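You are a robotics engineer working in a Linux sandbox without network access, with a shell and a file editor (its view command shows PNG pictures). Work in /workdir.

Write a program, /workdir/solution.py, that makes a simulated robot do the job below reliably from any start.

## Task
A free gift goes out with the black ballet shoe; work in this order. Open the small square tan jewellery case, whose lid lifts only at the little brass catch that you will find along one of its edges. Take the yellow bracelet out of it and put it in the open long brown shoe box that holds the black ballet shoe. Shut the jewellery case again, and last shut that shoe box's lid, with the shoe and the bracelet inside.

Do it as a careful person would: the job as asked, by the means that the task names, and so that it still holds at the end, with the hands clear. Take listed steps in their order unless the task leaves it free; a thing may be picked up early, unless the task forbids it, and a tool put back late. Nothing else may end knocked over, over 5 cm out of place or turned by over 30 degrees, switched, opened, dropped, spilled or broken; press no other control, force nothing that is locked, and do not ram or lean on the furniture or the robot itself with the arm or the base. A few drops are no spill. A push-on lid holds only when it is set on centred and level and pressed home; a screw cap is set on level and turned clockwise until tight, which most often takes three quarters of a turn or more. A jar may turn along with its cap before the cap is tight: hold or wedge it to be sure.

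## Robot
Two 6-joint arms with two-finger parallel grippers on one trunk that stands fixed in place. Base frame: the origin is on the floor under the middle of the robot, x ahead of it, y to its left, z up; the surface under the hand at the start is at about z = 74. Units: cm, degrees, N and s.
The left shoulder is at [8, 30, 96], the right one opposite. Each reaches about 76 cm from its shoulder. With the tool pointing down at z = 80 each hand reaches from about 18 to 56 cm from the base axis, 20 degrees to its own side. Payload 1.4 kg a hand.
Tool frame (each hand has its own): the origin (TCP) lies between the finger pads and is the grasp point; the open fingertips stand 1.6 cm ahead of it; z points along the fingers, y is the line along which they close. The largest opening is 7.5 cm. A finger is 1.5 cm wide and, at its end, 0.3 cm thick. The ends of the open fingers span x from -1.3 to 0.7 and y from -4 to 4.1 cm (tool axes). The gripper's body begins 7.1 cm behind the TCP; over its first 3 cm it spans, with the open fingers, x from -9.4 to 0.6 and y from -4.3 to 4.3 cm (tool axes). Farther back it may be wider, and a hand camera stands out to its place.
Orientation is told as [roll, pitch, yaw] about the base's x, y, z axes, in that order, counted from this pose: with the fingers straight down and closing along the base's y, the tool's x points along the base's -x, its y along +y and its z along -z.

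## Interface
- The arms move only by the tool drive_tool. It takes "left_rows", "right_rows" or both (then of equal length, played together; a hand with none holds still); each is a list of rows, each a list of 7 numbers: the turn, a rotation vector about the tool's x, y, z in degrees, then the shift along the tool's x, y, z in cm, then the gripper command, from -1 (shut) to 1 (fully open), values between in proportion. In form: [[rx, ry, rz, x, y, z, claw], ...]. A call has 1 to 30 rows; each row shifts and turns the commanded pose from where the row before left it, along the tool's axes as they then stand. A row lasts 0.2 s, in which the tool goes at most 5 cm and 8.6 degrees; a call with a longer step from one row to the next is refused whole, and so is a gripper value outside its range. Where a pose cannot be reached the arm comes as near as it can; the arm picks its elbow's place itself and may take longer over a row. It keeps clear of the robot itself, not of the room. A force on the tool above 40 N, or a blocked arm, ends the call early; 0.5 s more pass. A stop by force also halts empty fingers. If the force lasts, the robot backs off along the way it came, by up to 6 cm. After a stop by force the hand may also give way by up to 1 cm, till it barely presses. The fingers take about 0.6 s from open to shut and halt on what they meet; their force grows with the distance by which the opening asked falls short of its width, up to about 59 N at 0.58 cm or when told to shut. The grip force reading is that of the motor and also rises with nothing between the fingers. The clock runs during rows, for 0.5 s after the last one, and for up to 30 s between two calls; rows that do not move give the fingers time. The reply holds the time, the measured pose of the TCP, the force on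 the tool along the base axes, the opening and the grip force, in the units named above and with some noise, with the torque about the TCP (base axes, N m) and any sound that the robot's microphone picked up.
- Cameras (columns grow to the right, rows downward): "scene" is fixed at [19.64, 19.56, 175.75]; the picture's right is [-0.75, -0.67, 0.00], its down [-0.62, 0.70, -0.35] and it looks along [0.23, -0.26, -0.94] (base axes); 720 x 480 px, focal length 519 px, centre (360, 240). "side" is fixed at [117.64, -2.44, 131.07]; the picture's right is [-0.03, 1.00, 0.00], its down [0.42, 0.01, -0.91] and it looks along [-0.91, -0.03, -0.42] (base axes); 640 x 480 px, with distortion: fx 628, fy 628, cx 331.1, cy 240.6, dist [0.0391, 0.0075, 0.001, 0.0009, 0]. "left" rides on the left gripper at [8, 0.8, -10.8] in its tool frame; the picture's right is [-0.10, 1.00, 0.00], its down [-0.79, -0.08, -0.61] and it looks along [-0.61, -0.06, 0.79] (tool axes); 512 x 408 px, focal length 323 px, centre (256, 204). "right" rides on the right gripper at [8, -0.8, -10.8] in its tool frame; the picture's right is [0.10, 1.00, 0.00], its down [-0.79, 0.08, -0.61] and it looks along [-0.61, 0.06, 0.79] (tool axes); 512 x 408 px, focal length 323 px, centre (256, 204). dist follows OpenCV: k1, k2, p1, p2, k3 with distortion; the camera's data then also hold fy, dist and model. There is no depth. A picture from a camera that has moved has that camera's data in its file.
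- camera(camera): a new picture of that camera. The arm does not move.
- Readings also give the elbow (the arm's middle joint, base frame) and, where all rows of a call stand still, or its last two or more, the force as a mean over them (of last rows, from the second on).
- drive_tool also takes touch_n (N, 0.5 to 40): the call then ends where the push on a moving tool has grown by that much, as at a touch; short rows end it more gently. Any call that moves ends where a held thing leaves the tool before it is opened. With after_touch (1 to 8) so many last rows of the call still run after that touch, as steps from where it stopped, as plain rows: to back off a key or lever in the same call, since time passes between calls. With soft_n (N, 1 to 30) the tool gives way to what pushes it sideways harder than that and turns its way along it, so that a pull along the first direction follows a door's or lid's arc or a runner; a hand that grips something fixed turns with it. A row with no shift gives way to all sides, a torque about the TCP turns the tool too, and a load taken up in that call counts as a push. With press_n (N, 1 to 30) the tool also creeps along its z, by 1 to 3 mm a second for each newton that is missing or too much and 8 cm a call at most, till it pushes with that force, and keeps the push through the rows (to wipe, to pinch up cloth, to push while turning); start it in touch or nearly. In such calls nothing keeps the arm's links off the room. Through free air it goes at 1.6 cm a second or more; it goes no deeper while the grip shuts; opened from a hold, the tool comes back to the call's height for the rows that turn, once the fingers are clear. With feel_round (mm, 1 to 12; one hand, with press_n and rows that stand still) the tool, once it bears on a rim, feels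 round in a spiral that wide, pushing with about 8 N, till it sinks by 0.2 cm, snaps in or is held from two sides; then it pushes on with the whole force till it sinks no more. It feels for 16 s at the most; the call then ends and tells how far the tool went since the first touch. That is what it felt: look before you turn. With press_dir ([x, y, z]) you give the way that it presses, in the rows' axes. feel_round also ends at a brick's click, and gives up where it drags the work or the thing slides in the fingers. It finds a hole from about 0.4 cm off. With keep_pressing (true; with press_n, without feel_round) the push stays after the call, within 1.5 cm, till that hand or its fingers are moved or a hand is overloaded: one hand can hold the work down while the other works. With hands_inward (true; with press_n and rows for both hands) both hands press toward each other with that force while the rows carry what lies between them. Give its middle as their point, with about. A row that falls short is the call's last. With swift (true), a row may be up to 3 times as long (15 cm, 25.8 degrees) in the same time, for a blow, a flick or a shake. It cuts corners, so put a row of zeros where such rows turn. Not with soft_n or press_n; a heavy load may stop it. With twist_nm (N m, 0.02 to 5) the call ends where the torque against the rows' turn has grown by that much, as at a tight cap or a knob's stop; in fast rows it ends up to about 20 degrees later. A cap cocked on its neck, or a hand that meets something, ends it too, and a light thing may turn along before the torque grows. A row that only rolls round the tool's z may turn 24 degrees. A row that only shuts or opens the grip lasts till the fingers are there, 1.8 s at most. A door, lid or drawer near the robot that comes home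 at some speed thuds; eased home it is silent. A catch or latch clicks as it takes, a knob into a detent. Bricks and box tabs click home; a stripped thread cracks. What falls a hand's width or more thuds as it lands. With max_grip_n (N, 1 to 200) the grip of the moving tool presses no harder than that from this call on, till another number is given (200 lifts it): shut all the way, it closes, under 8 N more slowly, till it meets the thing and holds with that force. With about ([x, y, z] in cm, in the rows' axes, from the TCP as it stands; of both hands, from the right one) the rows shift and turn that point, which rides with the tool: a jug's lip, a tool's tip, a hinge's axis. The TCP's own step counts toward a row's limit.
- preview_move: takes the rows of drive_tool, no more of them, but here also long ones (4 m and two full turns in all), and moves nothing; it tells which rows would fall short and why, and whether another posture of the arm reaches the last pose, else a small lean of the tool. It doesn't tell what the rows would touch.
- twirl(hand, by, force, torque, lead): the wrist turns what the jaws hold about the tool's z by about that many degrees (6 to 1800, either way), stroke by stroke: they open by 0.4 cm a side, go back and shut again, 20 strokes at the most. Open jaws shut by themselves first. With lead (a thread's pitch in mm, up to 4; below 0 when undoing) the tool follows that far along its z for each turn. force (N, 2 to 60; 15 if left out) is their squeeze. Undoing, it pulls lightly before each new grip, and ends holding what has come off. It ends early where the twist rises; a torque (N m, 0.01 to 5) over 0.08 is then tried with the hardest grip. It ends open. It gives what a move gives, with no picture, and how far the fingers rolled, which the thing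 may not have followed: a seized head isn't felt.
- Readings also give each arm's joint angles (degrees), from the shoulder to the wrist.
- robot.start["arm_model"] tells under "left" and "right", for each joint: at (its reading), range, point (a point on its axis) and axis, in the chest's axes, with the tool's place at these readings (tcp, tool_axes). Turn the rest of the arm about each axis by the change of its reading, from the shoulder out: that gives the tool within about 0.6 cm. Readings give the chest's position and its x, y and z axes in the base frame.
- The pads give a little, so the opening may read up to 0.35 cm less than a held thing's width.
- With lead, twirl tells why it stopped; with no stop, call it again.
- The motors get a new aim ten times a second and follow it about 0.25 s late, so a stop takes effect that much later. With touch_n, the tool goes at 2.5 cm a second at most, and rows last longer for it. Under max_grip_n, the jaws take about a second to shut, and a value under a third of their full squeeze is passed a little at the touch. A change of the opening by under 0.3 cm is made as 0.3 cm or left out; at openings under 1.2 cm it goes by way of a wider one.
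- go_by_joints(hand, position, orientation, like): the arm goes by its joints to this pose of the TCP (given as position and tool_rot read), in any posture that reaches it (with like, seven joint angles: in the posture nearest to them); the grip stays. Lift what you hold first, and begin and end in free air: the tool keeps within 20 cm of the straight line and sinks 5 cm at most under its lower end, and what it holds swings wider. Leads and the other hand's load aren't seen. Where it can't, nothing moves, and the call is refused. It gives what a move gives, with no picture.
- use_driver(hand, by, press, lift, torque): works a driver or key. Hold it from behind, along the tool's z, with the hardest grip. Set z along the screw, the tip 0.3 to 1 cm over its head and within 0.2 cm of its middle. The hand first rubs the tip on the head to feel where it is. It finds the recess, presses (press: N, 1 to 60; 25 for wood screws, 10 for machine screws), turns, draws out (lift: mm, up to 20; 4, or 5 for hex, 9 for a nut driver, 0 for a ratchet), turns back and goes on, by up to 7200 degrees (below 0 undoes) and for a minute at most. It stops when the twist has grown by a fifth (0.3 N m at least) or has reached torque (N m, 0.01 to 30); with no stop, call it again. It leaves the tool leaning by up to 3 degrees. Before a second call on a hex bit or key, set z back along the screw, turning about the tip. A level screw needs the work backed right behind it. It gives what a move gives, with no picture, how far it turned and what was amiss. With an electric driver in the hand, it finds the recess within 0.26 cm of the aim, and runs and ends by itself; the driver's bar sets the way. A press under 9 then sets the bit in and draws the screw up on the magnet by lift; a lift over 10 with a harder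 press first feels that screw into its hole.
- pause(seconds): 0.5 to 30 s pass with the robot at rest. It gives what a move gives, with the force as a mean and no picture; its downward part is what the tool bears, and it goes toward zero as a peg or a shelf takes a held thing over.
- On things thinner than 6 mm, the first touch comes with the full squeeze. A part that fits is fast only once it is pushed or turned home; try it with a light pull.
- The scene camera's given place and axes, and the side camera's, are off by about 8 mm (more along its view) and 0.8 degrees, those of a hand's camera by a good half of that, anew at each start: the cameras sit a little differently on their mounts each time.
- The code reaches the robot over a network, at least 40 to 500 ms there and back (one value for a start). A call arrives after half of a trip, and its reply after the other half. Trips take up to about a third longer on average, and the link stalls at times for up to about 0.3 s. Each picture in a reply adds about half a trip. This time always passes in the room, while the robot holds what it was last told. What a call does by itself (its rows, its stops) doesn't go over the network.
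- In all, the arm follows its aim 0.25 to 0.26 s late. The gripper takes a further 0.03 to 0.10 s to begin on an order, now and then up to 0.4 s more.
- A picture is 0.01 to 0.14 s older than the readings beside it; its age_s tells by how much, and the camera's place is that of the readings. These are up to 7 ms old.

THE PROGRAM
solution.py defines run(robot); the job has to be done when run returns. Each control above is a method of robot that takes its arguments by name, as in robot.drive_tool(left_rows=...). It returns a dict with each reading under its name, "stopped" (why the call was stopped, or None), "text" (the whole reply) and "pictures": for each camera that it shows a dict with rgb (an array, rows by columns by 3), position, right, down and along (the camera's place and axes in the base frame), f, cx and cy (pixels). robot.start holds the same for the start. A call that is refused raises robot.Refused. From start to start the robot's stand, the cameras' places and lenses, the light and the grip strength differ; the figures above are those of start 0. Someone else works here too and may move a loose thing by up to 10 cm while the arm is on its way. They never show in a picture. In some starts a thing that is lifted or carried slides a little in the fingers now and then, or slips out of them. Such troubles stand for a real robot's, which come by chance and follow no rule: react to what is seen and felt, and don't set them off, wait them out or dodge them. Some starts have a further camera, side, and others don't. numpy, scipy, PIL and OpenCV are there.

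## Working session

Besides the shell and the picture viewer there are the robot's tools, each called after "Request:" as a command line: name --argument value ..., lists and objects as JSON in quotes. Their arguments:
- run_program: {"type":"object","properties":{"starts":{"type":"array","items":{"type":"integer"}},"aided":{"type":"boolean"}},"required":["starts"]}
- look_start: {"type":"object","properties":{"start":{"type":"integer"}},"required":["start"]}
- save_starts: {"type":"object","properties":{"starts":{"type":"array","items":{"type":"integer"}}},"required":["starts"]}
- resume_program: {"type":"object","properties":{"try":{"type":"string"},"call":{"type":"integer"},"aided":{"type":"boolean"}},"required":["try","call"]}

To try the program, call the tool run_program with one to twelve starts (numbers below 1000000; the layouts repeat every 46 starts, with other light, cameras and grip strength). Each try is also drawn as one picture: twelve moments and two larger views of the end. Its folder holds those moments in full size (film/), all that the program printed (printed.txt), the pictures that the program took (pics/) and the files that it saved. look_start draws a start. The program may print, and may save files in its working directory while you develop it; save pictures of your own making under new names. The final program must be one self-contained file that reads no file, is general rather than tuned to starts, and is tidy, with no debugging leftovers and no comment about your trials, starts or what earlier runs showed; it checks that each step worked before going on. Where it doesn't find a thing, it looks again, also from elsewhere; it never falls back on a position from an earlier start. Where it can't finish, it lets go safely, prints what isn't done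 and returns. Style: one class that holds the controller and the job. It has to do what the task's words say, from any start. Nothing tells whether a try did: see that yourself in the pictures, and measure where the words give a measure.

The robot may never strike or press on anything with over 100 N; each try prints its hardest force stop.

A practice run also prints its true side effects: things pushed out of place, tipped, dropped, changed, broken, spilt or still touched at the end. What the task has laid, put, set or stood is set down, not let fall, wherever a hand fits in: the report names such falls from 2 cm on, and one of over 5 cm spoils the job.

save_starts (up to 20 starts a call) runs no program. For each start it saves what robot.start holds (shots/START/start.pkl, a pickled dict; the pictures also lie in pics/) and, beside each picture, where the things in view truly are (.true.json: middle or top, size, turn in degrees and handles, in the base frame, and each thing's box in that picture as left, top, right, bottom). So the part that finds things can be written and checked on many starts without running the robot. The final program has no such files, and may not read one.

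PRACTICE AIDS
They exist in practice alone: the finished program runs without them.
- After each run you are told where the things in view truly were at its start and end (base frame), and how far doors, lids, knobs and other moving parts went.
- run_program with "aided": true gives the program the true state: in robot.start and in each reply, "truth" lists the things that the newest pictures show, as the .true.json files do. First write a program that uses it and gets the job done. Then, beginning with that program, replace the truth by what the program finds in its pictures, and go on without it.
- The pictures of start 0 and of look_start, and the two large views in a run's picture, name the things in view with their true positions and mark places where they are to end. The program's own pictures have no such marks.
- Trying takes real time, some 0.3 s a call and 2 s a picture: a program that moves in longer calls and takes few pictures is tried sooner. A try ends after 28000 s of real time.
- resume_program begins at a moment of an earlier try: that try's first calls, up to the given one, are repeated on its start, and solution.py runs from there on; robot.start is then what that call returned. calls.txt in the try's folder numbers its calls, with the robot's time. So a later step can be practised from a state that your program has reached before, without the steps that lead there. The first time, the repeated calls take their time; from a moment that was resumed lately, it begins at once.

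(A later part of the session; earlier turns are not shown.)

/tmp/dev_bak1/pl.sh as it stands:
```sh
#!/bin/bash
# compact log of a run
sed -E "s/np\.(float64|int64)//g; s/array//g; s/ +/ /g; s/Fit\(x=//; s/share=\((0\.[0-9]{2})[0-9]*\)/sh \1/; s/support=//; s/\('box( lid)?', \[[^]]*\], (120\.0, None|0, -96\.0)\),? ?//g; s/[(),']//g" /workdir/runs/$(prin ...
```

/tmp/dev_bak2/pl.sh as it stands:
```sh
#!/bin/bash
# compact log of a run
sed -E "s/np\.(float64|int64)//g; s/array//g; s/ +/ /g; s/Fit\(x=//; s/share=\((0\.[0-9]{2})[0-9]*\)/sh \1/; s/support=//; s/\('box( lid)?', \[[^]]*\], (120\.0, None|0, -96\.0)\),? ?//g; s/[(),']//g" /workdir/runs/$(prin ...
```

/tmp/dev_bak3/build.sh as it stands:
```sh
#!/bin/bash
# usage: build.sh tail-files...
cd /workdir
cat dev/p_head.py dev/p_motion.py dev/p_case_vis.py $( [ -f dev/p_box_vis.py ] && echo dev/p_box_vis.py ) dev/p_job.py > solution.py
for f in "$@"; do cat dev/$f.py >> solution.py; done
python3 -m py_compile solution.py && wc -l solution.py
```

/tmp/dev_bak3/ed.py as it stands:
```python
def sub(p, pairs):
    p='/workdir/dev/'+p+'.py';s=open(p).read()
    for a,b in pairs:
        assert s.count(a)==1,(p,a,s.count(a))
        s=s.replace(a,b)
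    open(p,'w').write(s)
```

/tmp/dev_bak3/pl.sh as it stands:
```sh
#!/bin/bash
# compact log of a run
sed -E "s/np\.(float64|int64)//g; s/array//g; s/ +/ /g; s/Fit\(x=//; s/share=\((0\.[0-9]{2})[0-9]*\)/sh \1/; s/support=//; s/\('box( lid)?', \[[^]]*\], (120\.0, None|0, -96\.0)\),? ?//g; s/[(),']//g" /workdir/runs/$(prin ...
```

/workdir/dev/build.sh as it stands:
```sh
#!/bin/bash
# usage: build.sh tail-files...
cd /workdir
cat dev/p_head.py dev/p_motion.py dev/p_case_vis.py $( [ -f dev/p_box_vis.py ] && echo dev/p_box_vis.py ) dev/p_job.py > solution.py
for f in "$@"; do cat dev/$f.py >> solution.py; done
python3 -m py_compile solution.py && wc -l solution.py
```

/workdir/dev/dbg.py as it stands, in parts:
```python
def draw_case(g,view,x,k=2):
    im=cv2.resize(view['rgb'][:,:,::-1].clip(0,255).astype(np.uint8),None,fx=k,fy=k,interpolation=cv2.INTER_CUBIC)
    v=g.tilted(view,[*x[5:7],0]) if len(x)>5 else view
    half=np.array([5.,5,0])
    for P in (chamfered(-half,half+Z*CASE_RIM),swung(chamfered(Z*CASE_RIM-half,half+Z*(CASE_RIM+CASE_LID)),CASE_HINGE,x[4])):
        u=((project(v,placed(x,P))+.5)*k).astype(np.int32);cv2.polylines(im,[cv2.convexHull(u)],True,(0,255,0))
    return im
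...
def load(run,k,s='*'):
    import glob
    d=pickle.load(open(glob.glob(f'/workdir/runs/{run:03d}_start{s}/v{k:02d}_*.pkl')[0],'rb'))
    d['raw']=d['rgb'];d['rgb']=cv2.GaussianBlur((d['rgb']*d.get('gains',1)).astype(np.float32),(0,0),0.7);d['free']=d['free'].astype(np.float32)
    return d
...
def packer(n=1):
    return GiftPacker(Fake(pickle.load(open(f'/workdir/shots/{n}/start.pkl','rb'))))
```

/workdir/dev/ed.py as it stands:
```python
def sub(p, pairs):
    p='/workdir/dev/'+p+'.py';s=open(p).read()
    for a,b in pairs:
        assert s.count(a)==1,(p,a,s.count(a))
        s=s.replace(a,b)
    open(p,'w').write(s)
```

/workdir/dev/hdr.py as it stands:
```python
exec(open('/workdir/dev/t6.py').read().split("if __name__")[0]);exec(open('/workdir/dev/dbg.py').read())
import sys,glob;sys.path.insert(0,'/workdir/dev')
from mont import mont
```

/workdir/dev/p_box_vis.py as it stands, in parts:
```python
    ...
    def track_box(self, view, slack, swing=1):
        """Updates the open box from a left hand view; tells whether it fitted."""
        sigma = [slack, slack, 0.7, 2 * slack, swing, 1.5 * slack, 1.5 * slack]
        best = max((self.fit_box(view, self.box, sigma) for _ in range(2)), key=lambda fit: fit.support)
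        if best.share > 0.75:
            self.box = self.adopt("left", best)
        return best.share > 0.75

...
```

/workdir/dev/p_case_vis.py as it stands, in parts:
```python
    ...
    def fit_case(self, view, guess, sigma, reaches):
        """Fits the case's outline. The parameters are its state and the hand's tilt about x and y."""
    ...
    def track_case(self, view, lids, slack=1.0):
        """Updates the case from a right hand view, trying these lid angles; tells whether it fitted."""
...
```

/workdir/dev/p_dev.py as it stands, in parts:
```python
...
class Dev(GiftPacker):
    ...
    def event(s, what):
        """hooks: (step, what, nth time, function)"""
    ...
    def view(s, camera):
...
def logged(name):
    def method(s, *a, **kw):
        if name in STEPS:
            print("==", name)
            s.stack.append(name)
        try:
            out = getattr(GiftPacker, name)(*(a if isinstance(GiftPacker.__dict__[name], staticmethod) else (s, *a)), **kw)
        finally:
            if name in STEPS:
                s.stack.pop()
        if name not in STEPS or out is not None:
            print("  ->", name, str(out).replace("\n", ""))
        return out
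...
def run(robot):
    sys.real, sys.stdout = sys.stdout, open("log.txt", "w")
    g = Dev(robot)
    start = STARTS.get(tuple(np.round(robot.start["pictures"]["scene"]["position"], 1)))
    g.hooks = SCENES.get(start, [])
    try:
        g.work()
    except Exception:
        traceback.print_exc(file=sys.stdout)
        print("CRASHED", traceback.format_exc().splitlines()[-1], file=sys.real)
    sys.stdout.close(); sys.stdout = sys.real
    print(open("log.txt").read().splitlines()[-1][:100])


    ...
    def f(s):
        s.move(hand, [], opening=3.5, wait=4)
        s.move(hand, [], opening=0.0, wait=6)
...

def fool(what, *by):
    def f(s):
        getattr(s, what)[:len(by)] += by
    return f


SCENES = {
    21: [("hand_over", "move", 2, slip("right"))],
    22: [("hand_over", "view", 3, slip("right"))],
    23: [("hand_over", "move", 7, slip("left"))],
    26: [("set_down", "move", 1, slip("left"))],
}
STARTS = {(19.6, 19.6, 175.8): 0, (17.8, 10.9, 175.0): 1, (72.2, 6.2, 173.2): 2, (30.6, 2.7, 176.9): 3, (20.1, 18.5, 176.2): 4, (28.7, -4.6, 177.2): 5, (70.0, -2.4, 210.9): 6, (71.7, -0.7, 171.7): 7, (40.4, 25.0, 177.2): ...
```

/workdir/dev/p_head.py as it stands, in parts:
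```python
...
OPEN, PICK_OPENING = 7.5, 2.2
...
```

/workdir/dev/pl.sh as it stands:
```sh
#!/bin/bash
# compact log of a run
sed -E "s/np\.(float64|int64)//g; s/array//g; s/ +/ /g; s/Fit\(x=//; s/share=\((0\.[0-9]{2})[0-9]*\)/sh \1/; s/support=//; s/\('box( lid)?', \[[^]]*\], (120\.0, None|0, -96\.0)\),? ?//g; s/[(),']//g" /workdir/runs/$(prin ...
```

```bash
cd /workdir; for d in runs/01[4-7]_start*; do r=${d:5:3}; s=${d##*start}; echo -n "$r:$s "; dev/pl.sh $((10#$r)) $s | awk '/== lift_by/{p=1} p&&/fit_case/{print; if(++n==2)exit}' | sed -E 's/.*\[ *(.*)\] sh ([0-9.]+).*/\1 (\2)/' | tr '\n' '|'; echo; done
cat > dev/t46.py <<'E'
exec(open('/workdir/dev/hdr.py').read())
g=packer(1);ims=[]
for k in (5,6):
    d=load(17,k,21);f=g.fit_case(d,[*d['case'][:4],0],[1,1,.7,3,.01,1.5,1.5],(20,12,6,3,3));print(d['case'],f)
    ims.append(draw_case(g,d,f.x,1))
cv2.imwrite('dev/m1.png',np.hstack(ims))
E
python3 dev/t46.py
```

```text
014:13 47.76 -19.82 73.82 2.92 0.  -2.07 0.39 (0.97)|47.71 -19.6  73.84 2.43 0.  0.14 0.29 (0.81)|
014:18 52.99 -15.04 73.88 -2.63 0.  -0.01 -2.35 (0.97)|52.96 -14.95 73.92 -2.6  0.  0.49 -0.31 (0.96)|
014:19 53.22 -20.18 74.27 -1.08 0.  -1.37 0.17 (0.97)|53.22 -20.12 74.35 -0.88 0.  0.3  -0.18 (0.92)|
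014:8 53.34 -25.09 73.99 -4.66 0.  -1.87 -2.48 (0.98)|53.18 -24.9  74.11 -4.05 0.  0.33 -0.81 (0.90)|
015:20 53.09 -24.79 74.02 -0.19 0.  -1.65 -0.02 (0.97)|53.08 -24.68 73.95 0.19 0.  0.06 -0.  (0.72)|
015:21 48.11 -19.98 73.92 -2.08 0.  -2.21 -1.2  (0.95)|48.03 -19.89 73.96 -0.97 0.  0.16 -0.34 (0.86)|
015:22 53.14 -15.17 74.46 -0.77 0.  -0.1  0.8  (0.95)|53.12 -15.15 74.53 -1.06 0.  0.37 -0.17 (0.96)|
015:23 53.1  -20.21 74.04 -2.71 0.  -1.08 -0.77 (0.94)|53.02 -20.13 74.16 -1.7  0.  0.52 -0.6  (0.94)|
015:24 53.13 -24.94 74.01 -0.6  0.  -1.7  0.18 (0.97)|53.12 -24.87 74.17 -0.21 0.  0.26 0.03 (0.78)|
015:25 48.05 -20.1  74.13 0.06 0.  -0.59 0.57 (0.97)|48.04 -20.07 74.15 0.45 0.  0.3  0.03 (0.95)|
016:100 53.29 -25.15 73.93 -3.86 0.  -2.02 -2.02 (0.99)|53.23 -25.1  74.03 -3.04 0.  0.37 -0.54 (0.98)|
016:101 48.01 -20.07 74.23 0.9  0.  -0.6  1.1  (0.96)|48.07 -19.97 74.26 0.01 0.  0.56 0.12 (0.95)|
016:102 52.81 -14.92 74.03 0.05 0.  0.23 -0.66 (0.95)|52.82 -14.99 74.05 0.06 0.  0.35 -0.17 (0.94)|
016:103 53.13 -20.26 74.19 -2.9  0.  -0.59 -1.18 (0.98)|53.12 -20.13 74.18 -2.62 0.  -0.11 -0.07 (0.96)|
016:104 52.99 -24.8  73.94 0.26 0.  -1.69 0.49 (0.95)|53.  -24.8  73.97 0.38 0.  0.17 -0.26 (0.96)|
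016:105 47.77 -19.65 73.79 2.04 0.  -1.54 0.72 (0.96)|47.74 -19.64 73.85 2.97 0.  0.52 -0.07 (0.90)|
016:106 52.89 -14.86 74.06 1.76 0.  -1.5  2.18 (0.97)|52.9  -14.97 74.22 2.49 0.  0.35 0.27 (0.88)|
016:107 52.94 -20.13 74.05 -0.82 0.  -0.87 -0.67 (0.96)|52.92 -20.18 73.94 -0.23 0.  -0.13 -0.27 (0.79)|
016:108 52.93 -25.03 74.11 1.09 0.  -0.95 1.35 (0.97)|52.94 -25.  74.17 1.01 0.  0.33 0.32 (0.96)|
016:109 47.88 -20.44 74.14 -2.57 0.  0.32 -2.28 (0.96)|47.82 -20.54 74.06 -2.13 0.  0.11 -0.34 (0.93)|
017:21 48.09 -20.05 73.95 -1.87 0.  -1.83 -1.42 (0.87)| -> fit_case [ 48.26 -19.15 73.49 -0.45 0.  -1.72 -0.5 ] share=0.9 93.0256896018982|
017:22 53.07 -15.17 74.45 -0.84 0.  0.03 0.76 (0.95)|53.07 -15.08 74.6  0.12 0.  0.16 0.07 (0.95)|
017:23 53.1  -20.23 74.13 -2.7  0.  -0.76 -0.78 (0.94)|53.04 -20.14 74.15 -2.22 0.  0.34 -0.42 (0.91)|
017:26 52.73 -14.66 74.04 3.4  0.  -1.19 2.01 (0.97)|52.84 -14.84 74.09 3.01 0.  0.43 0.09 (0.94)|
[ 48.01 -20.8   74.18  -2.09   0.  ] Fit(x=array([ 48.09, -20.05,  73.95,  -1.87,   0.  ,  -1.83,  -1.42]), share=np.float64(0.8738738738738738), support=np.float64(197.0031509399414))
[ 48.09 -20.05  73.95  -1.87   0.  ] Fit(x=array([ 48.26, -19.15,  73.49,  -0.45,   0.  ,  -1.72,  -0.5 ]), share=np.float64(0.9), support=np.float64(93.0256896018982))
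```

View /workdir/dev/m1.png

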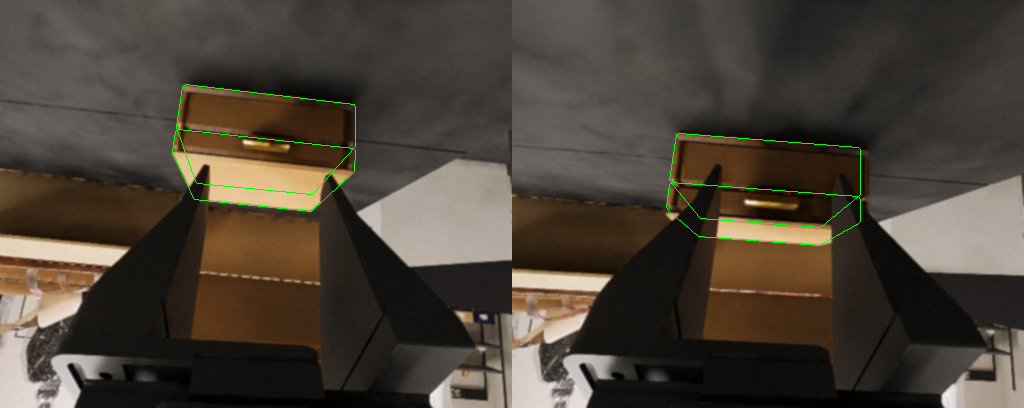

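```bash
cd /workdir/dev; python3 - <<'E'
from ed import sub
sub('p_case_vis',[('''        sigma = [slack, slack, 0.7, 3 * slack, 15 if max(lids) > 1 else 0.01, 1.5, 1.5]
        fits = [self.fit_case(view, [*self.case[:4], lid], sigma, (20, 12, 6, 3, 3)) for lid in lids]
''','''        sigma = [slack, slack, 0.7 * slack, 3 * slack, 15 if max(lids) > 1 else 0.01, 1.5, 1.5]
        reaches = [reach for reach in (20, 12, 6, 3, 3) if reach <= 20 * slack]
        fits = [self.fit_case(view, [*self.case[:4], lid], sigma, reaches) for lid in lids]
''')])
sub('p_job',[('''        for offset in ([0, -1.5, 3.5], [0, -1.2, 0.3]):
''','''        for offset, slack in (([0, -1.5, 3.5], 1.0), ([0, -1.2, 0.3], 0.35)):
'''),('''[self.case[4]]), "the jewellery case has moved")''','''[self.case[4]], slack), "the jewellery case has moved")''')])
sub('p_head',[('OPEN, PICK_OPENING = 7.5, 2.2','OPEN, PICK_OPENING = 7.5, 2.7')])
E
cd ..; cat > dev/t47.py <<'E'
exec(open('/workdir/dev/hdr.py').read())
g=packer(1)
for run in sorted(glob.glob('/workdir/runs/01[4-7]_start*')):
    ds=[d for d in (load(int(run[14:17]),k,run.split('start')[1]) for k in range(4,9)) if d['step'][-1]=='lift_by_catch']
    d=ds[1];g.case=d['case'].copy();ok=g.track_case(d,[0],0.35)
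    f=g.fit_case(d,[*d['case'][:4],0],[.35,.35,.245,1.05,.01,1.5,1.5],(6,3,3))
    print(run[14:],ok,f.x-np.r_[d['case'],0,0],round(f.share,2))
E
python3 dev/t47.py
```

```text
014_start13 True [-0.07  0.19  0.03 -0.25 -0.    0.19  0.22] 0.81
014_start18 True [-0.03  0.08  0.04  0.   -0.    0.49 -0.3 ] 0.96
014_start19 True [-0.    0.06  0.08  0.09 -0.    0.3  -0.14] 0.93
014_start8 True [-0.14  0.18  0.12  0.12 -0.    0.35 -0.7 ] 0.9
015_start20 True [-0.    0.11 -0.07  0.13 -0.    0.11  0.06] 0.74
015_start21 True [-0.05  0.08  0.05  0.51 -0.    0.16 -0.2 ] 0.87
015_start22 True [-0.02  0.03  0.06 -0.13 -0.    0.34 -0.21] 0.96
015_start23 True [-0.05  0.06  0.12  0.39 -0.    0.53 -0.37] 0.93
015_start24 True [-0.    0.07  0.16  0.14 -0.    0.22  0.12] 0.8
015_start25 True [ 0.01  0.03  0.03  0.13 -0.    0.32  0.09] 0.95
016_start100 True [-0.04  0.05  0.1   0.35 -0.    0.38 -0.42] 0.97
016_start101 True [ 0.03  0.1   0.03 -0.38 -0.    0.54 -0.01] 0.95
016_start102 True [ 0.01 -0.07  0.02  0.01 -0.    0.35 -0.18] 0.94
016_start103 True [-0.    0.13 -0.01  0.08 -0.   -0.08 -0.01] 0.97
016_start104 True [ 0.01 -0.    0.03  0.07 -0.    0.18 -0.28] 0.96
016_start105 True [ 0.01  0.01  0.07  0.33 -0.    0.52  0.09] 0.91
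016_start106 True [ 0.04 -0.11  0.17  0.37 -0.    0.37  0.35] 0.88
016_start107 True [-0.   -0.06 -0.1   0.18 -0.   -0.09 -0.12] 0.77
016_start108 True [ 0.01  0.04  0.05 -0.02 -0.    0.32  0.3 ] 0.96
016_start109 True [-0.05 -0.1  -0.08  0.16 -0.    0.14 -0.25] 0.94
017_start21 True [ 0.04  0.25  0.    0.12 -0.    0.04 -0.47] 0.87
017_start22 True [ 0.03  0.08  0.15  0.4  -0.    0.16  0.23] 0.95
017_start23 True [-0.04  0.08  0.03  0.16 -0.    0.36 -0.3 ] 0.92
017_start26 True [ 0.11 -0.17  0.05 -0.23 -0.    0.44  0.05] 0.95
```

```bash
cd /workdir/dev; python3 - <<'E'
from ed import sub
sub('p_dev',[('''            s.stack.append(name)
        try:
''','''            s.stack.append(name)
            s.args = a
        s.event(name)
        try:
'''),('''def fool(what, *by):
    def f(s):
''','''def fool(what, *by):
    def f(s):
        if s.stack[-2] == "pick_bracelet":
            s.args[0][:2] += by[:2]
''')])
s=open('p_dev.py').read()
a=s.index('SCENES = {');b=s.index('STARTS = {')
s=s[:a]+'''SCENES = {
    27: [("lift_by_catch", "lift_by_catch", 1, fool("case", -4, 8, 0, 20))],
    28: [("pick_bracelet", "pick_bracelet", 1, fool("case", -4, 6))],
    29: [("set_down", "set_down", 1, fool("box", 4, -7))],
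    31: [("push_shut", "push_shut", 1, fool("case", 3, -8))],
    30: [("push_shut", "push_shut", 2, fool("box", 5, 5))],
}
'''+s[b:]
open('p_dev.py','w').write(s)
E
cd ..; dev/build.sh p_dev
```

```text
1343 solution.py
```

Request:
run_program --starts '[27,28,29,30,31]' --aided true

```text
start 27: the program ran to its end; ended at 226 s after 129 calls; force stops 0; side effects: none; picture: runs/018_start27/film.png
truly, at the start (base frame, cm): jewelry case lid middle [53.0, -20.1, 78.0], turned to -0.0 degrees (shut 0.0, open 100.0); long shoe box top [46.9, 16.2, 74.3], turned -96.0 degrees; long shoe box lid middle [46.0, 6.4, 90.6], turned to 120.0 degrees (shut 0.0, open 150.0); slide sandal middle [49.9, 30.4, 87.5], turned -91.0 degrees; narrow shoe box lid middle [52.3, 30.6, 84.2], turned to -0.0 degrees (shut 0.0, open 150.0); narrow shoe box middle [52.3, 29.9, 79.1], turned -93.0 degrees; long shoe box middle [46.1, 16.3, 79.1], turned -96.0 degrees; ballet shoe middle [46.9, 15.9, 77.4], turned -90.0 degrees; jewelry case middle [53.0, -20.0, 75.4], turned 0.0 degrees; sneaker middle [54.3, 44.9, 92.8], turned -87.0 degrees; small carton lid middle [55.8, 48.2, 86.8], turned to -0.0 degrees (shut 0.0, open 150.0); small carton middle [55.8, 49.0, 80.3], turned -89.0 degrees; ballet shoe middle [62.0, 57.6, 90.9], turned -88.0 degrees; UV shoe sanitizer start key middle [69.4, -47.0, 79.6], slid to -0.0 (shut 0.0, open 0.5); jewelled sandal middle [79.2, 7.5, 86.7], turned -96.0 degrees
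truly, at the end (base frame, cm): jewelry case lid middle [52.9, -19.9, 78.0], turned to -0.0 degrees (shut 0.0, open 100.0); long shoe box lid middle [47.0, 16.9, 84.3], turned to -0.0 degrees (shut 0.0, open 150.0); jewelry case middle [52.9, -19.8, 75.4], turned 0.0 degrees; slide sandal middle [49.9, 30.4, 87.5], turned -91.0 degrees; UV shoe sanitizer start key middle [69.4, -47.0, 79.6], slid to -0.0 (shut 0.0, open 0.5); long shoe box middle [46.1, 16.3, 79.1], turned -95.0 degrees; narrow shoe box lid middle [52.3, 30.6, 84.2], turned to -0.0 degrees (shut 0.0, open 150.0); ballet shoe middle [46.9, 15.9, 77.4], turned -90.0 degrees; narrow shoe box middle [52.3, 29.9, 79.1], turned -93.0 degrees; wash dish middle [85.0, -22.0, 76.3], turned -90.0 degrees; UV shoe sanitizer middle [88.2, -41.0, 81.7], turned -90.0 degrees; sneaker middle [54.3, 44.9, 92.8], turned -87.0 degrees; UV shoe sanitizer lid middle [91.8, -41.0, 90.4], turned to -0.0 degrees (shut 0.0, open 105.0); small carton lid middle [55.8, 48.2, 86.8], turned to -0.0 degrees (shut 0.0, open 150.0); worn shoe box lid middle [78.0, 5.2, 84.2], turned to -0.0 degrees (shut 0.0, open 150.0); jewelled sandal middle [79.2, 7.5, 86.7], turned -96.0 degrees
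truly, parts that move: jewelry case lid turns from 0 (shut) to 100 (open) degrees: -0 at the start, -0 to 97.2 on the way, -0 at the end; long shoe box lid turns from 0 (shut) to 150 (open) degrees: 120 at the start, -0 to 120.1 on the way, -0 at the end; narrow shoe box lid turns from 0 (shut) to 150 (open) degrees: -0 at the start, -0 to -0 on the way, -0 at the end; small carton lid turns from 0 (shut) to 150 (open) degrees: -0 at the start, -0 to -0 on the way, -0 at the end; UV shoe sanitizer start key slides from 0 (shut) to 5 (open) mm: -0 at the start, -0 to -0 on the way, -0 at the end; worn shoe box lid turns from 0 (shut) to 150 (open) degrees: -0 at the start, -0 to -0 on the way, -0 at the end; UV shoe sanitizer lid turns from 0 (shut) to 105 (open) degrees: -0 at the start, -0 to -0 on the way, -0 at the end
t17.9 open_case: the jewellery case has moved
Done: the bracelet is in the shoe box, and both lids are shut.

start 28: the program ran to its end; ended at 222 s after 131 calls; force stops 0; side effects: none; picture: runs/018_start28/film.png
truly, at the start (base frame, cm): jewelry case lid middle [53.0, -25.1, 78.0], turned to -0.0 degrees (shut 0.0, open 100.0); long shoe box top [46.9, 11.2, 74.3], turned -96.0 degrees; long shoe box lid middle [46.0, 1.4, 90.6], turned to 120.0 degrees (shut 0.0, open 150.0); slide sandal middle [49.9, 25.4, 87.5], turned -91.0 degrees; jewelry case middle [53.0, -25.0, 75.4], turned 0.0 degrees; narrow shoe box lid middle [52.3, 25.6, 84.2], turned to -0.0 degrees (shut 0.0, open 150.0); narrow shoe box middle [52.3, 24.9, 79.1], turned -93.0 degrees; sneaker middle [54.3, 39.9, 92.8], turned -87.0 degrees; long shoe box middle [46.1, 11.3, 79.1], turned -96.0 degrees; ballet shoe middle [46.9, 10.9,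 77.4], turned -90.0 degrees; small carton lid middle [55.8, 43.2, 86.8], turned to -0.0 degrees (shut 0.0, open 150.0); small carton middle [55.8, 44.0, 80.3], turned -89.0 degrees; ballet shoe middle [62.0, 52.6, 90.9], turned -88.0 degrees
truly, at the end (base frame, cm): jewelry case lid middle [52.9, -25.1, 78.0], turned to -0.0 degrees (shut 0.0, open 100.0); long shoe box top [46.9, 11.2, 74.3], turned -96.0 degrees; long shoe box lid middle [47.0, 11.9, 84.3], turned to -0.0 degrees (shut 0.0, open 150.0); jewelry case middle [52.9, -25.1, 75.4], turned 0.0 degrees; slide sandal middle [49.9, 25.4, 87.5], turned -91.0 degrees; long shoe box middle [46.1, 11.3, 79.1], turned -96.0 degrees; ballet shoe middle [46.9, 11.0, 77.4], turned -90.0 degrees; narrow shoe box lid middle [52.3, 25.6, 84.2], turned to -0.0 degrees (shut 0.0, open 150.0); narrow shoe box middle [52.3, 24.9, 79.1], turned -93.0 degrees; wash dish middle [85.0, -27.0, 76.3], turned -90.0 degrees; UV shoe sanitizer middle [88.2, -46.0, 81.7], turned -90.0 degrees; sneaker middle [54.3, 39.9, 92.8], turned -87.0 degrees; UV shoe sanitizer lid middle [91.8, -46.0, 90.4], turned to -0.0 degrees (shut 0.0, open 105.0); worn shoe box lid middle [78.0, 0.2, 84.2], turned to -0.0 degrees (shut 0.0, open 150.0); small carton lid middle [55.8, 43.2, 86.8], turned to -0.0 degrees (shut 0.0, open 150.0); jewelled sandal middle [79.2, 2.5, 86.7], turned -96.0 degrees
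truly, parts that move: jewelry case lid turns from 0 (shut) to 100 (open) degrees: -0 at the start, -0 to 95.6 on the way, -0 at the end; long shoe box lid turns from 0 (shut) to 150 (open) degrees: 120 at the start, -0 to 120.1 on the way, -0 at the end; narrow shoe box lid turns from 0 (shut) to 150 (open) degrees: -0 at the start, -0 to -0 on the way, -0 at the end; small carton lid turns from 0 (shut) to 150 (open) degrees: -0 at the start, -0 to -0 on the way, -0 at the end; worn shoe box lid turns from 0 (shut) to 150 (open) degrees: -0 at the start, -0 to -0 on the way, -0 at the end; UV shoe sanitizer lid turns from 0 (shut) to 105 (open) degrees: -0 at the start, -0 to -0 on the way, -0 at the end; UV shoe sanitizer start key slides from 0 (shut) to 5 (open) mm: -0 at the start, -0 to -0 on the way, -0 at the end
t59.5 move_bracelet: the bracelet has moved
Done: the bracelet is in the shoe box, and both lids are shut.

start 29: the program ran to its end; ended at 246 s after 122 calls; force stops 0; side effects: none; picture: runs/018_start29/film.png
truly, at the start (base frame, cm): jewelry case lid middle [48.0, -20.1, 78.0], turned to -0.0 degrees (shut 0.0, open 100.0); long shoe box top [41.9, 16.2, 74.3], turned -96.0 degrees; long shoe box lid middle [41.0, 6.4, 90.6], turned to 120.0 degrees (shut 0.0, open 150.0); slide sandal middle [44.9, 30.4, 87.5], turned -91.0 degrees; narrow shoe box lid middle [47.3, 30.6, 84.2], turned to -0.0 degrees (shut 0.0, open 150.0); jewelry case middle [48.0, -20.0, 75.4], turned 0.0 degrees; narrow shoe box middle [47.3, 29.9, 79.1], turned -93.0 degrees; long shoe box middle [41.1, 16.3, 79.1], turned -96.0 degrees; ballet shoe middle [41.9, 15.9, 77.4], turned -90.0 degrees; sneaker middle [49.3, 44.9, 92.8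], turned -87.0 degrees; small carton lid middle [50.8, 48.2, 86.8], turned to -0.0 degrees (shut 0.0, open 150.0); small carton middle [50.8, 49.0, 80.3], turned -89.0 degrees; UV shoe sanitizer start key middle [64.4, -47.0, 79.6], slid to -0.0 (shut 0.0, open 0.5); ballet shoe middle [57.0, 57.6, 90.9], turned -88.0 degrees; UV shoe sanitizer middle [83.2, -41.0, 81.7], turned -90.0 degrees; wash dish middle [80.0, -22.0, 76.3], turned -90.0 degrees
truly, at the end (base frame, cm): jewelry case lid middle [48.2, -20.1, 78.0], turned to -0.0 degrees (shut 0.0, open 100.0); long shoe box lid middle [42.0, 16.9, 84.3], turned to -0.0 degrees (shut 0.0, open 150.0); jewelry case middle [48.2, -20.0, 75.4], turned 0.0 degrees; slide sandal middle [44.9, 30.4, 87.5], turned -91.0 degrees; long shoe box middle [41.1, 16.3, 79.1], turned -95.0 degrees; UV shoe sanitizer start key middle [64.4, -47.0, 79.6], slid to -0.0 (shut 0.0, open 0.5); narrow shoe box lid middle [47.3, 30.6, 84.2], turned to -0.0 degrees (shut 0.0, open 150.0); ballet shoe middle [41.9, 15.9, 77.4], turned -90.0 degrees; narrow shoe box middle [47.3, 29.9, 79.1], turned -93.0 degrees; wash dish middle [80.0, -22.0, 76.3], turned -90.0 degrees; UV shoe sanitizer middle [83.2, -41.0, 81.7], turned -90.0 degrees; sneaker middle [49.3, 44.9, 92.8], turned -87.0 degrees; worn shoe box lid middle [73.0, 5.2, 84.2], turned to -0.0 degrees (shut 0.0, open 150.0); UV shoe sanitizer lid middle [86.8, -41.0, 90.4], turned to -0.0 degrees (shut 0.0, open 105.0); small carton lid middle [50.8, 48.2, 86.8], turned to -0.0 degrees (shut 0.0, open 150.0); jewelled sandal middle [74.2, 7.5, 86.7], turned -96.0 degrees
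truly, parts that move: jewelry case lid turns from 0 (shut) to 100 (open) degrees: -0 at the start, -0 to 92.4 on the way, -0 at the end; long shoe box lid turns from 0 (shut) to 150 (open) degrees: 120 at the start, -0 to 120.1 on the way, -0 at the end; narrow shoe box lid turns from 0 (shut) to 150 (open) degrees: -0 at the start, -0 to -0 on the way, -0 at the end; small carton lid turns from 0 (shut) to 150 (open) degrees: -0 at the start, -0 to -0 on the way, -0 at the end; UV shoe sanitizer start key slides from 0 (shut) to 5 (open) mm: -0 at the start, -0 to -0 on the way, -0 at the end; worn shoe box lid turns from 0 (shut) to 150 (open) degrees: -0 at the start, -0 to -0 on the way, -0 at the end; UV shoe sanitizer lid turns from 0 (shut) to 105 (open) degrees: -0 at the start, -0 to -0 on the way, -0 at the end; tall shoe box lid turns from 0 (shut) to 150 (open) degrees: -0 at the start, -0 to -0 on the way, -0 at the end
t125.3 move_bracelet: the shoe box has moved
Done: the bracelet is in the shoe box, and both lids are shut.

start 30: the program ran to its end; ended at 200 s after 120 calls; force stops 0; side effects: none; picture: runs/018_start30/film.png
truly, at the start (base frame, cm): jewelry case lid middle [53.0, -15.1, 78.0], turned to -0.0 degrees (shut 0.0, open 100.0); long shoe box top [46.9, 21.2, 74.3], turned -96.0 degrees; long shoe box lid middle [46.0, 11.4, 90.6], turned to 120.0 degrees (shut 0.0, open 150.0); slide sandal middle [49.9, 35.4, 87.5], turned -91.0 degrees; narrow shoe box lid middle [52.3, 35.6, 84.2], turned to -0.0 degrees (shut 0.0, open 150.0); long shoe box middle [46.1, 21.3, 79.1], turned -96.0 degrees; ballet shoe middle [46.9, 20.9, 77.4], turned -90.0 degrees; narrow shoe box middle [52.3, 34.9, 79.1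], turned -93.0 degrees; jewelry case middle [53.0, -15.0, 75.4], turned 0.0 degrees; sneaker middle [54.3, 49.9, 92.8], turned -87.0 degrees; small carton lid middle [55.8, 53.2, 86.8], turned to -0.0 degrees (shut 0.0, open 150.0); small carton middle [55.8, 54.0, 80.3], turned -89.0 degrees; UV shoe sanitizer start key middle [69.4, -42.0, 79.6], slid to -0.0 (shut 0.0, open 0.5); jewelled sandal middle [79.2, 12.5, 86.7], turned -96.0 degrees; worn shoe box lid middle [78.0, 10.2, 84.2], turned to -0.0 degrees (shut 0.0, open 150.0); worn shoe box middle [78.8, 12.4, 79.1], turned -96.0 degrees
truly, at the end (base frame, cm): jewelry case lid middle [53.1, -15.4, 78.0], turned to -0.0 degrees (shut 0.0, open 100.0); long shoe box lid middle [47.0, 25.7, 85.3], turned to 8.8 degrees (shut 0.0, open 150.0); jewelry case middle [53.1, -15.3, 75.4], turned 0.0 degrees; slide sandal middle [50.1, 37.1, 87.5], turned -92.0 degrees; narrow shoe box lid middle [52.5, 37.4, 84.2], turned to -0.0 degrees (shut 0.0, open 150.0); UV shoe sanitizer start key middle [69.4, -42.0, 79.6], slid to -0.0 (shut 0.0, open 0.5); long shoe box middle [46.2, 25.1, 79.1], turned -94.0 degrees; ballet shoe middle [47.0, 24.9, 77.4], turned -88.0 degrees; narrow shoe box middle [52.4, 36.6, 79.1], turned -94.0 degrees; sneaker middle [54.3, 49.9, 92.8], turned -87.0 degrees; wash dish middle [85.0, -17.0, 76.3], turned -90.0 degrees; small carton lid middle [55.8, 53.3, 86.8], turned to -0.0 degrees (shut 0.0, open 150.0); UV shoe sanitizer middle [88.2, -36.0, 81.7], turned -90.0 degrees; UV shoe sanitizer lid middle [91.8, -36.0, 90.4], turned to -0.0 degrees (shut 0.0, open 105.0); small carton middle [55.8, 54.0, 80.3], turned -89.0 degrees; worn shoe box lid middle [78.0, 10.2, 84.2],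 turned to -0.0 degrees (shut 0.0, open 150.0)
truly, parts that move: jewelry case lid turns from 0 (shut) to 100 (open) degrees: -0 at the start, -0 to 98 on the way, -0 at the end; long shoe box lid turns from 0 (shut) to 150 (open) degrees: 120 at the start, 8.8 to 144.1 on the way, 8.8 at the end; narrow shoe box lid turns from 0 (shut) to 150 (open) degrees: -0 at the start, -0 to -0 on the way, -0 at the end; small carton lid turns from 0 (shut) to 150 (open) degrees: -0 at the start, -0 to -0 on the way, -0 at the end; UV shoe sanitizer start key slides from 0 (shut) to 5 (open) mm: -0 at the start, -0 to -0 on the way, -0 at the end; worn shoe box lid turns from 0 (shut) to 150 (open) degrees: -0 at the start, -0 to -0 on the way, -0 at the end; UV shoe sanitizer lid turns from 0 (shut) to 105 (open) degrees: -0 at the start, -0 to -0 on the way, -0 at the end
Done: the bracelet is in the shoe box, and both lids are shut.

start 31: the program ran to its end; ended at 260 s after 132 calls; force stops 0; side effects: none; picture: runs/018_start31/film.png
truly, at the start (base frame, cm): jewelry case lid middle [53.0, -20.1, 78.0], turned to -0.0 degrees (shut 0.0, open 100.0); long shoe box top [46.9, 16.2, 74.3], turned -96.0 degrees; long shoe box lid middle [46.0, 6.4, 90.6], turned to 120.0 degrees (shut 0.0, open 150.0); slide sandal middle [49.9, 30.4, 87.5], turned -91.0 degrees; narrow shoe box lid middle [52.3, 30.6, 84.2], turned to -0.0 degrees (shut 0.0, open 150.0); narrow shoe box middle [52.3, 29.9, 79.1], turned -93.0 degrees; long shoe box middle [46.1, 16.3, 79.1], turned -96.0 degrees; ballet shoe middle [46.9, 15.9, 77.4], turned -90.0 degrees; jewelry case middle [53.0, -20.0, 75.4], turned 0.0 degrees; sneaker middle [54.3, 44.9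, 92.8], turned -87.0 degrees; small carton lid middle [55.8, 48.2, 86.8], turned to -0.0 degrees (shut 0.0, open 150.0); small carton middle [55.8, 49.0, 80.3], turned -89.0 degrees; UV shoe sanitizer start key middle [69.4, -47.0, 79.6], slid to -0.0 (shut 0.0, open 0.5); jewelled sandal middle [79.2, 7.5, 86.7], turned -96.0 degrees
truly, at the end (base frame, cm): jewelry case lid middle [52.9, -19.9, 78.0], turned to -0.0 degrees (shut 0.0, open 100.0); long shoe box lid middle [47.0, 16.8, 84.3], turned to -0.0 degrees (shut 0.0, open 150.0); jewelry case middle [52.9, -19.8, 75.4], turned 0.0 degrees; slide sandal middle [49.9, 30.4, 87.5], turned -91.0 degrees; long shoe box middle [46.1, 16.2, 79.1], turned -96.0 degrees; ballet shoe middle [46.9, 16.0, 77.4], turned -89.0 degrees; narrow shoe box lid middle [52.3, 30.6, 84.2], turned to -0.0 degrees (shut 0.0, open 150.0); narrow shoe box middle [52.3, 29.9, 79.1], turned -93.0 degrees; UV shoe sanitizer middle [88.2, -41.0, 81.7], turned -90.0 degrees; sneaker middle [54.3, 44.9, 92.8], turned -87.0 degrees; UV shoe sanitizer lid middle [91.8, -41.0, 90.4], turned to -0.0 degrees (shut 0.0, open 105.0); worn shoe box lid middle [78.0, 5.2, 84.2], turned to -0.0 degrees (shut 0.0, open 150.0); small carton lid middle [55.8, 48.2, 86.8], turned to -0.0 degrees (shut 0.0, open 150.0); jewelled sandal middle [79.2, 7.5, 86.7], turned -96.0 degrees
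truly, parts that move: jewelry case lid turns from 0 (shut) to 100 (open) degrees: -0 at the start, -0 to 95.7 on the way, -0 at the end; long shoe box lid turns from 0 (shut) to 150 (open) degrees: 120 at the start, -0 to 120.3 on the way, -0 at the end; narrow shoe box lid turns from 0 (shut) to 150 (open) degrees: -0 at the start, -0 to -0 on the way, -0 at the end; small carton lid turns from 0 (shut) to 150 (open) degrees: -0 at the start, -0 to -0 on the way, -0 at the end; UV shoe sanitizer start key slides from 0 (shut) to 5 (open) mm: -0 at the start, -0 to -0 on the way, -0 at the end; worn shoe box lid turns from 0 (shut) to 150 (open) degrees: -0 at the start, -0 to -0 on the way, -0 at the end; UV shoe sanitizer lid turns from 0 (shut) to 105 (open) degrees: -0 at the start, -0 to -0 on the way, -0 at the end
t182.1 shut_case: the lid isn't felt at its shut height
Done: the bracelet is in the shoe box, and both lids are shut.
```

```bash
cd /workdir/dev; python3 - <<'E'
from ed import sub
s=open('p_dev.py').read()
a=s.index('SCENES = {');b=s.index('STARTS = {')
s=s[:a]+'''def peek(hand):
    def f(s):
        keep = s.case.copy(), s.box.copy(), dict(s.skew)
        v = s.view(hand)
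        ok = s.track_case(v, [s.case[4]]) if hand == "right" else s.track_box(v, 1.0)
        print("PEEK", hand, ok, (s.case - keep[0]) if hand == "right" else s.box - keep[1])
        s.case, s.box, s.skew = keep
    return f


ALL = [("push_shut", "move", 3, peek("right")), ("push_shut", "move", 9, peek("left"))]
SCENES = {}
'''+s[b:]
s=s.replace('SCENES.get(start, [])','SCENES.get(start, ALL)')
open('p_dev.py','w').write(s)
E
cd ..; dev/build.sh p_dev; dev/pl.sh 18 27 | awk '/== push_shut/{p=1} p' | grep -v fit_ | cut -c1-110 | head -30
```

```text
1348 solution.py
== push_shut
 -> choose 10
 #108 t174.8 r [ 53. -28.2 92.1] err [ 0.1 -0.1 0. ] 0.2 F [-4. 1. -1.] w 0.0 38.5 
 #109 t179.6 r [ 52.9 -14.6 92.3] err [0. 0.2 0.1] 0.5 F [-11. -2. -3.] w 0.0 38.2 
 #110 t181.8 r [52.6 -9.4 85.5] err [-0.3 -0.1 -0.5] 0.7 F [8. 3. 1.] w 0.0 38.7 
 TEXT [heard: thud]
 #112 t190.8 r [ 53. -23.3 80.2] err [0.2 0.1 0.6] 0.6 F [ 2. -0. 3.] w 0.0 38.1 
 #113 t193.2 PRESS r [ 53. -23.1 80. ] err [ 0. 0.1 -0.2] 1.6 F [-1. -1. 12.] w 0.0 38.6 
 #114 t194.8 r [ 52.9 -23.4 89.3] err [ 0.1 0. -2.7] 1.5 F [-1. 0. -2.] w 0.0 38.9 
== check_case
 -> choose 0 10 0
 #115 t199.2 r [ 53. -28. 91.6] err [ 0. 0.1 -0.6] 0.4 F [-6. -1. -2.] w 7.46 0.1 
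 VIEW 31 #116 right [case lid [52.9 -19.9 78.0] -0.0 None bracelet [54.4 12.5 77.3] 63 -10.0 box lid [46.0 6.4
 -> track_case True
== shut_box
 -> choose 0 10 0
 #117 t200.7 l [ 33.1 16.8 104.7] err [ 0.1 -0.1 -0.2] 0.7 F [-5. 1. -4.] w 7.5 0.0 
 VIEW 32 #118 left [case lid [52.9 -19.9 78.0] -0.0 None bracelet [54.4 12.5 77.3] 63 -10.0 box lid [46.0 6.4 
 -> shows_shoe True
== check_box
 -> choose 0 10 0
 #119 t201.7 l [ 32.9 17. 105.2] err [-0. 0. 0.2] 0.5 F [ 4. -2. 3.] w 7.5 0.1 
 VIEW 33 #120 left [case lid [52.9 -19.9 78.0] -0.0 None bracelet [54.4 12.5 77.3] 63 -10.0 box lid [46.0 6.4 
 -> track_box True
== push_shut
 -> choose 10
 #121 t204.9 l [ 32.9 17. 105.2] err [-0. 0. -0.] 0.1 F [ 3. -2. 2.] w 0.0 39.1 
 #122 t206.7 l [ 43.2 4.5 100.4] err [ 0.2 -0.1 -0. ] 0.1 F [-9. 6. -5.] w 0.0 38.5 
 #123 t209.1 l [42.4 -0.8 94. ] err [-0.1 0.1 -0.2] 0.3 F [ 9. -7. 2.] w 0.0 38.6 
 TEXT [heard: thud]
```

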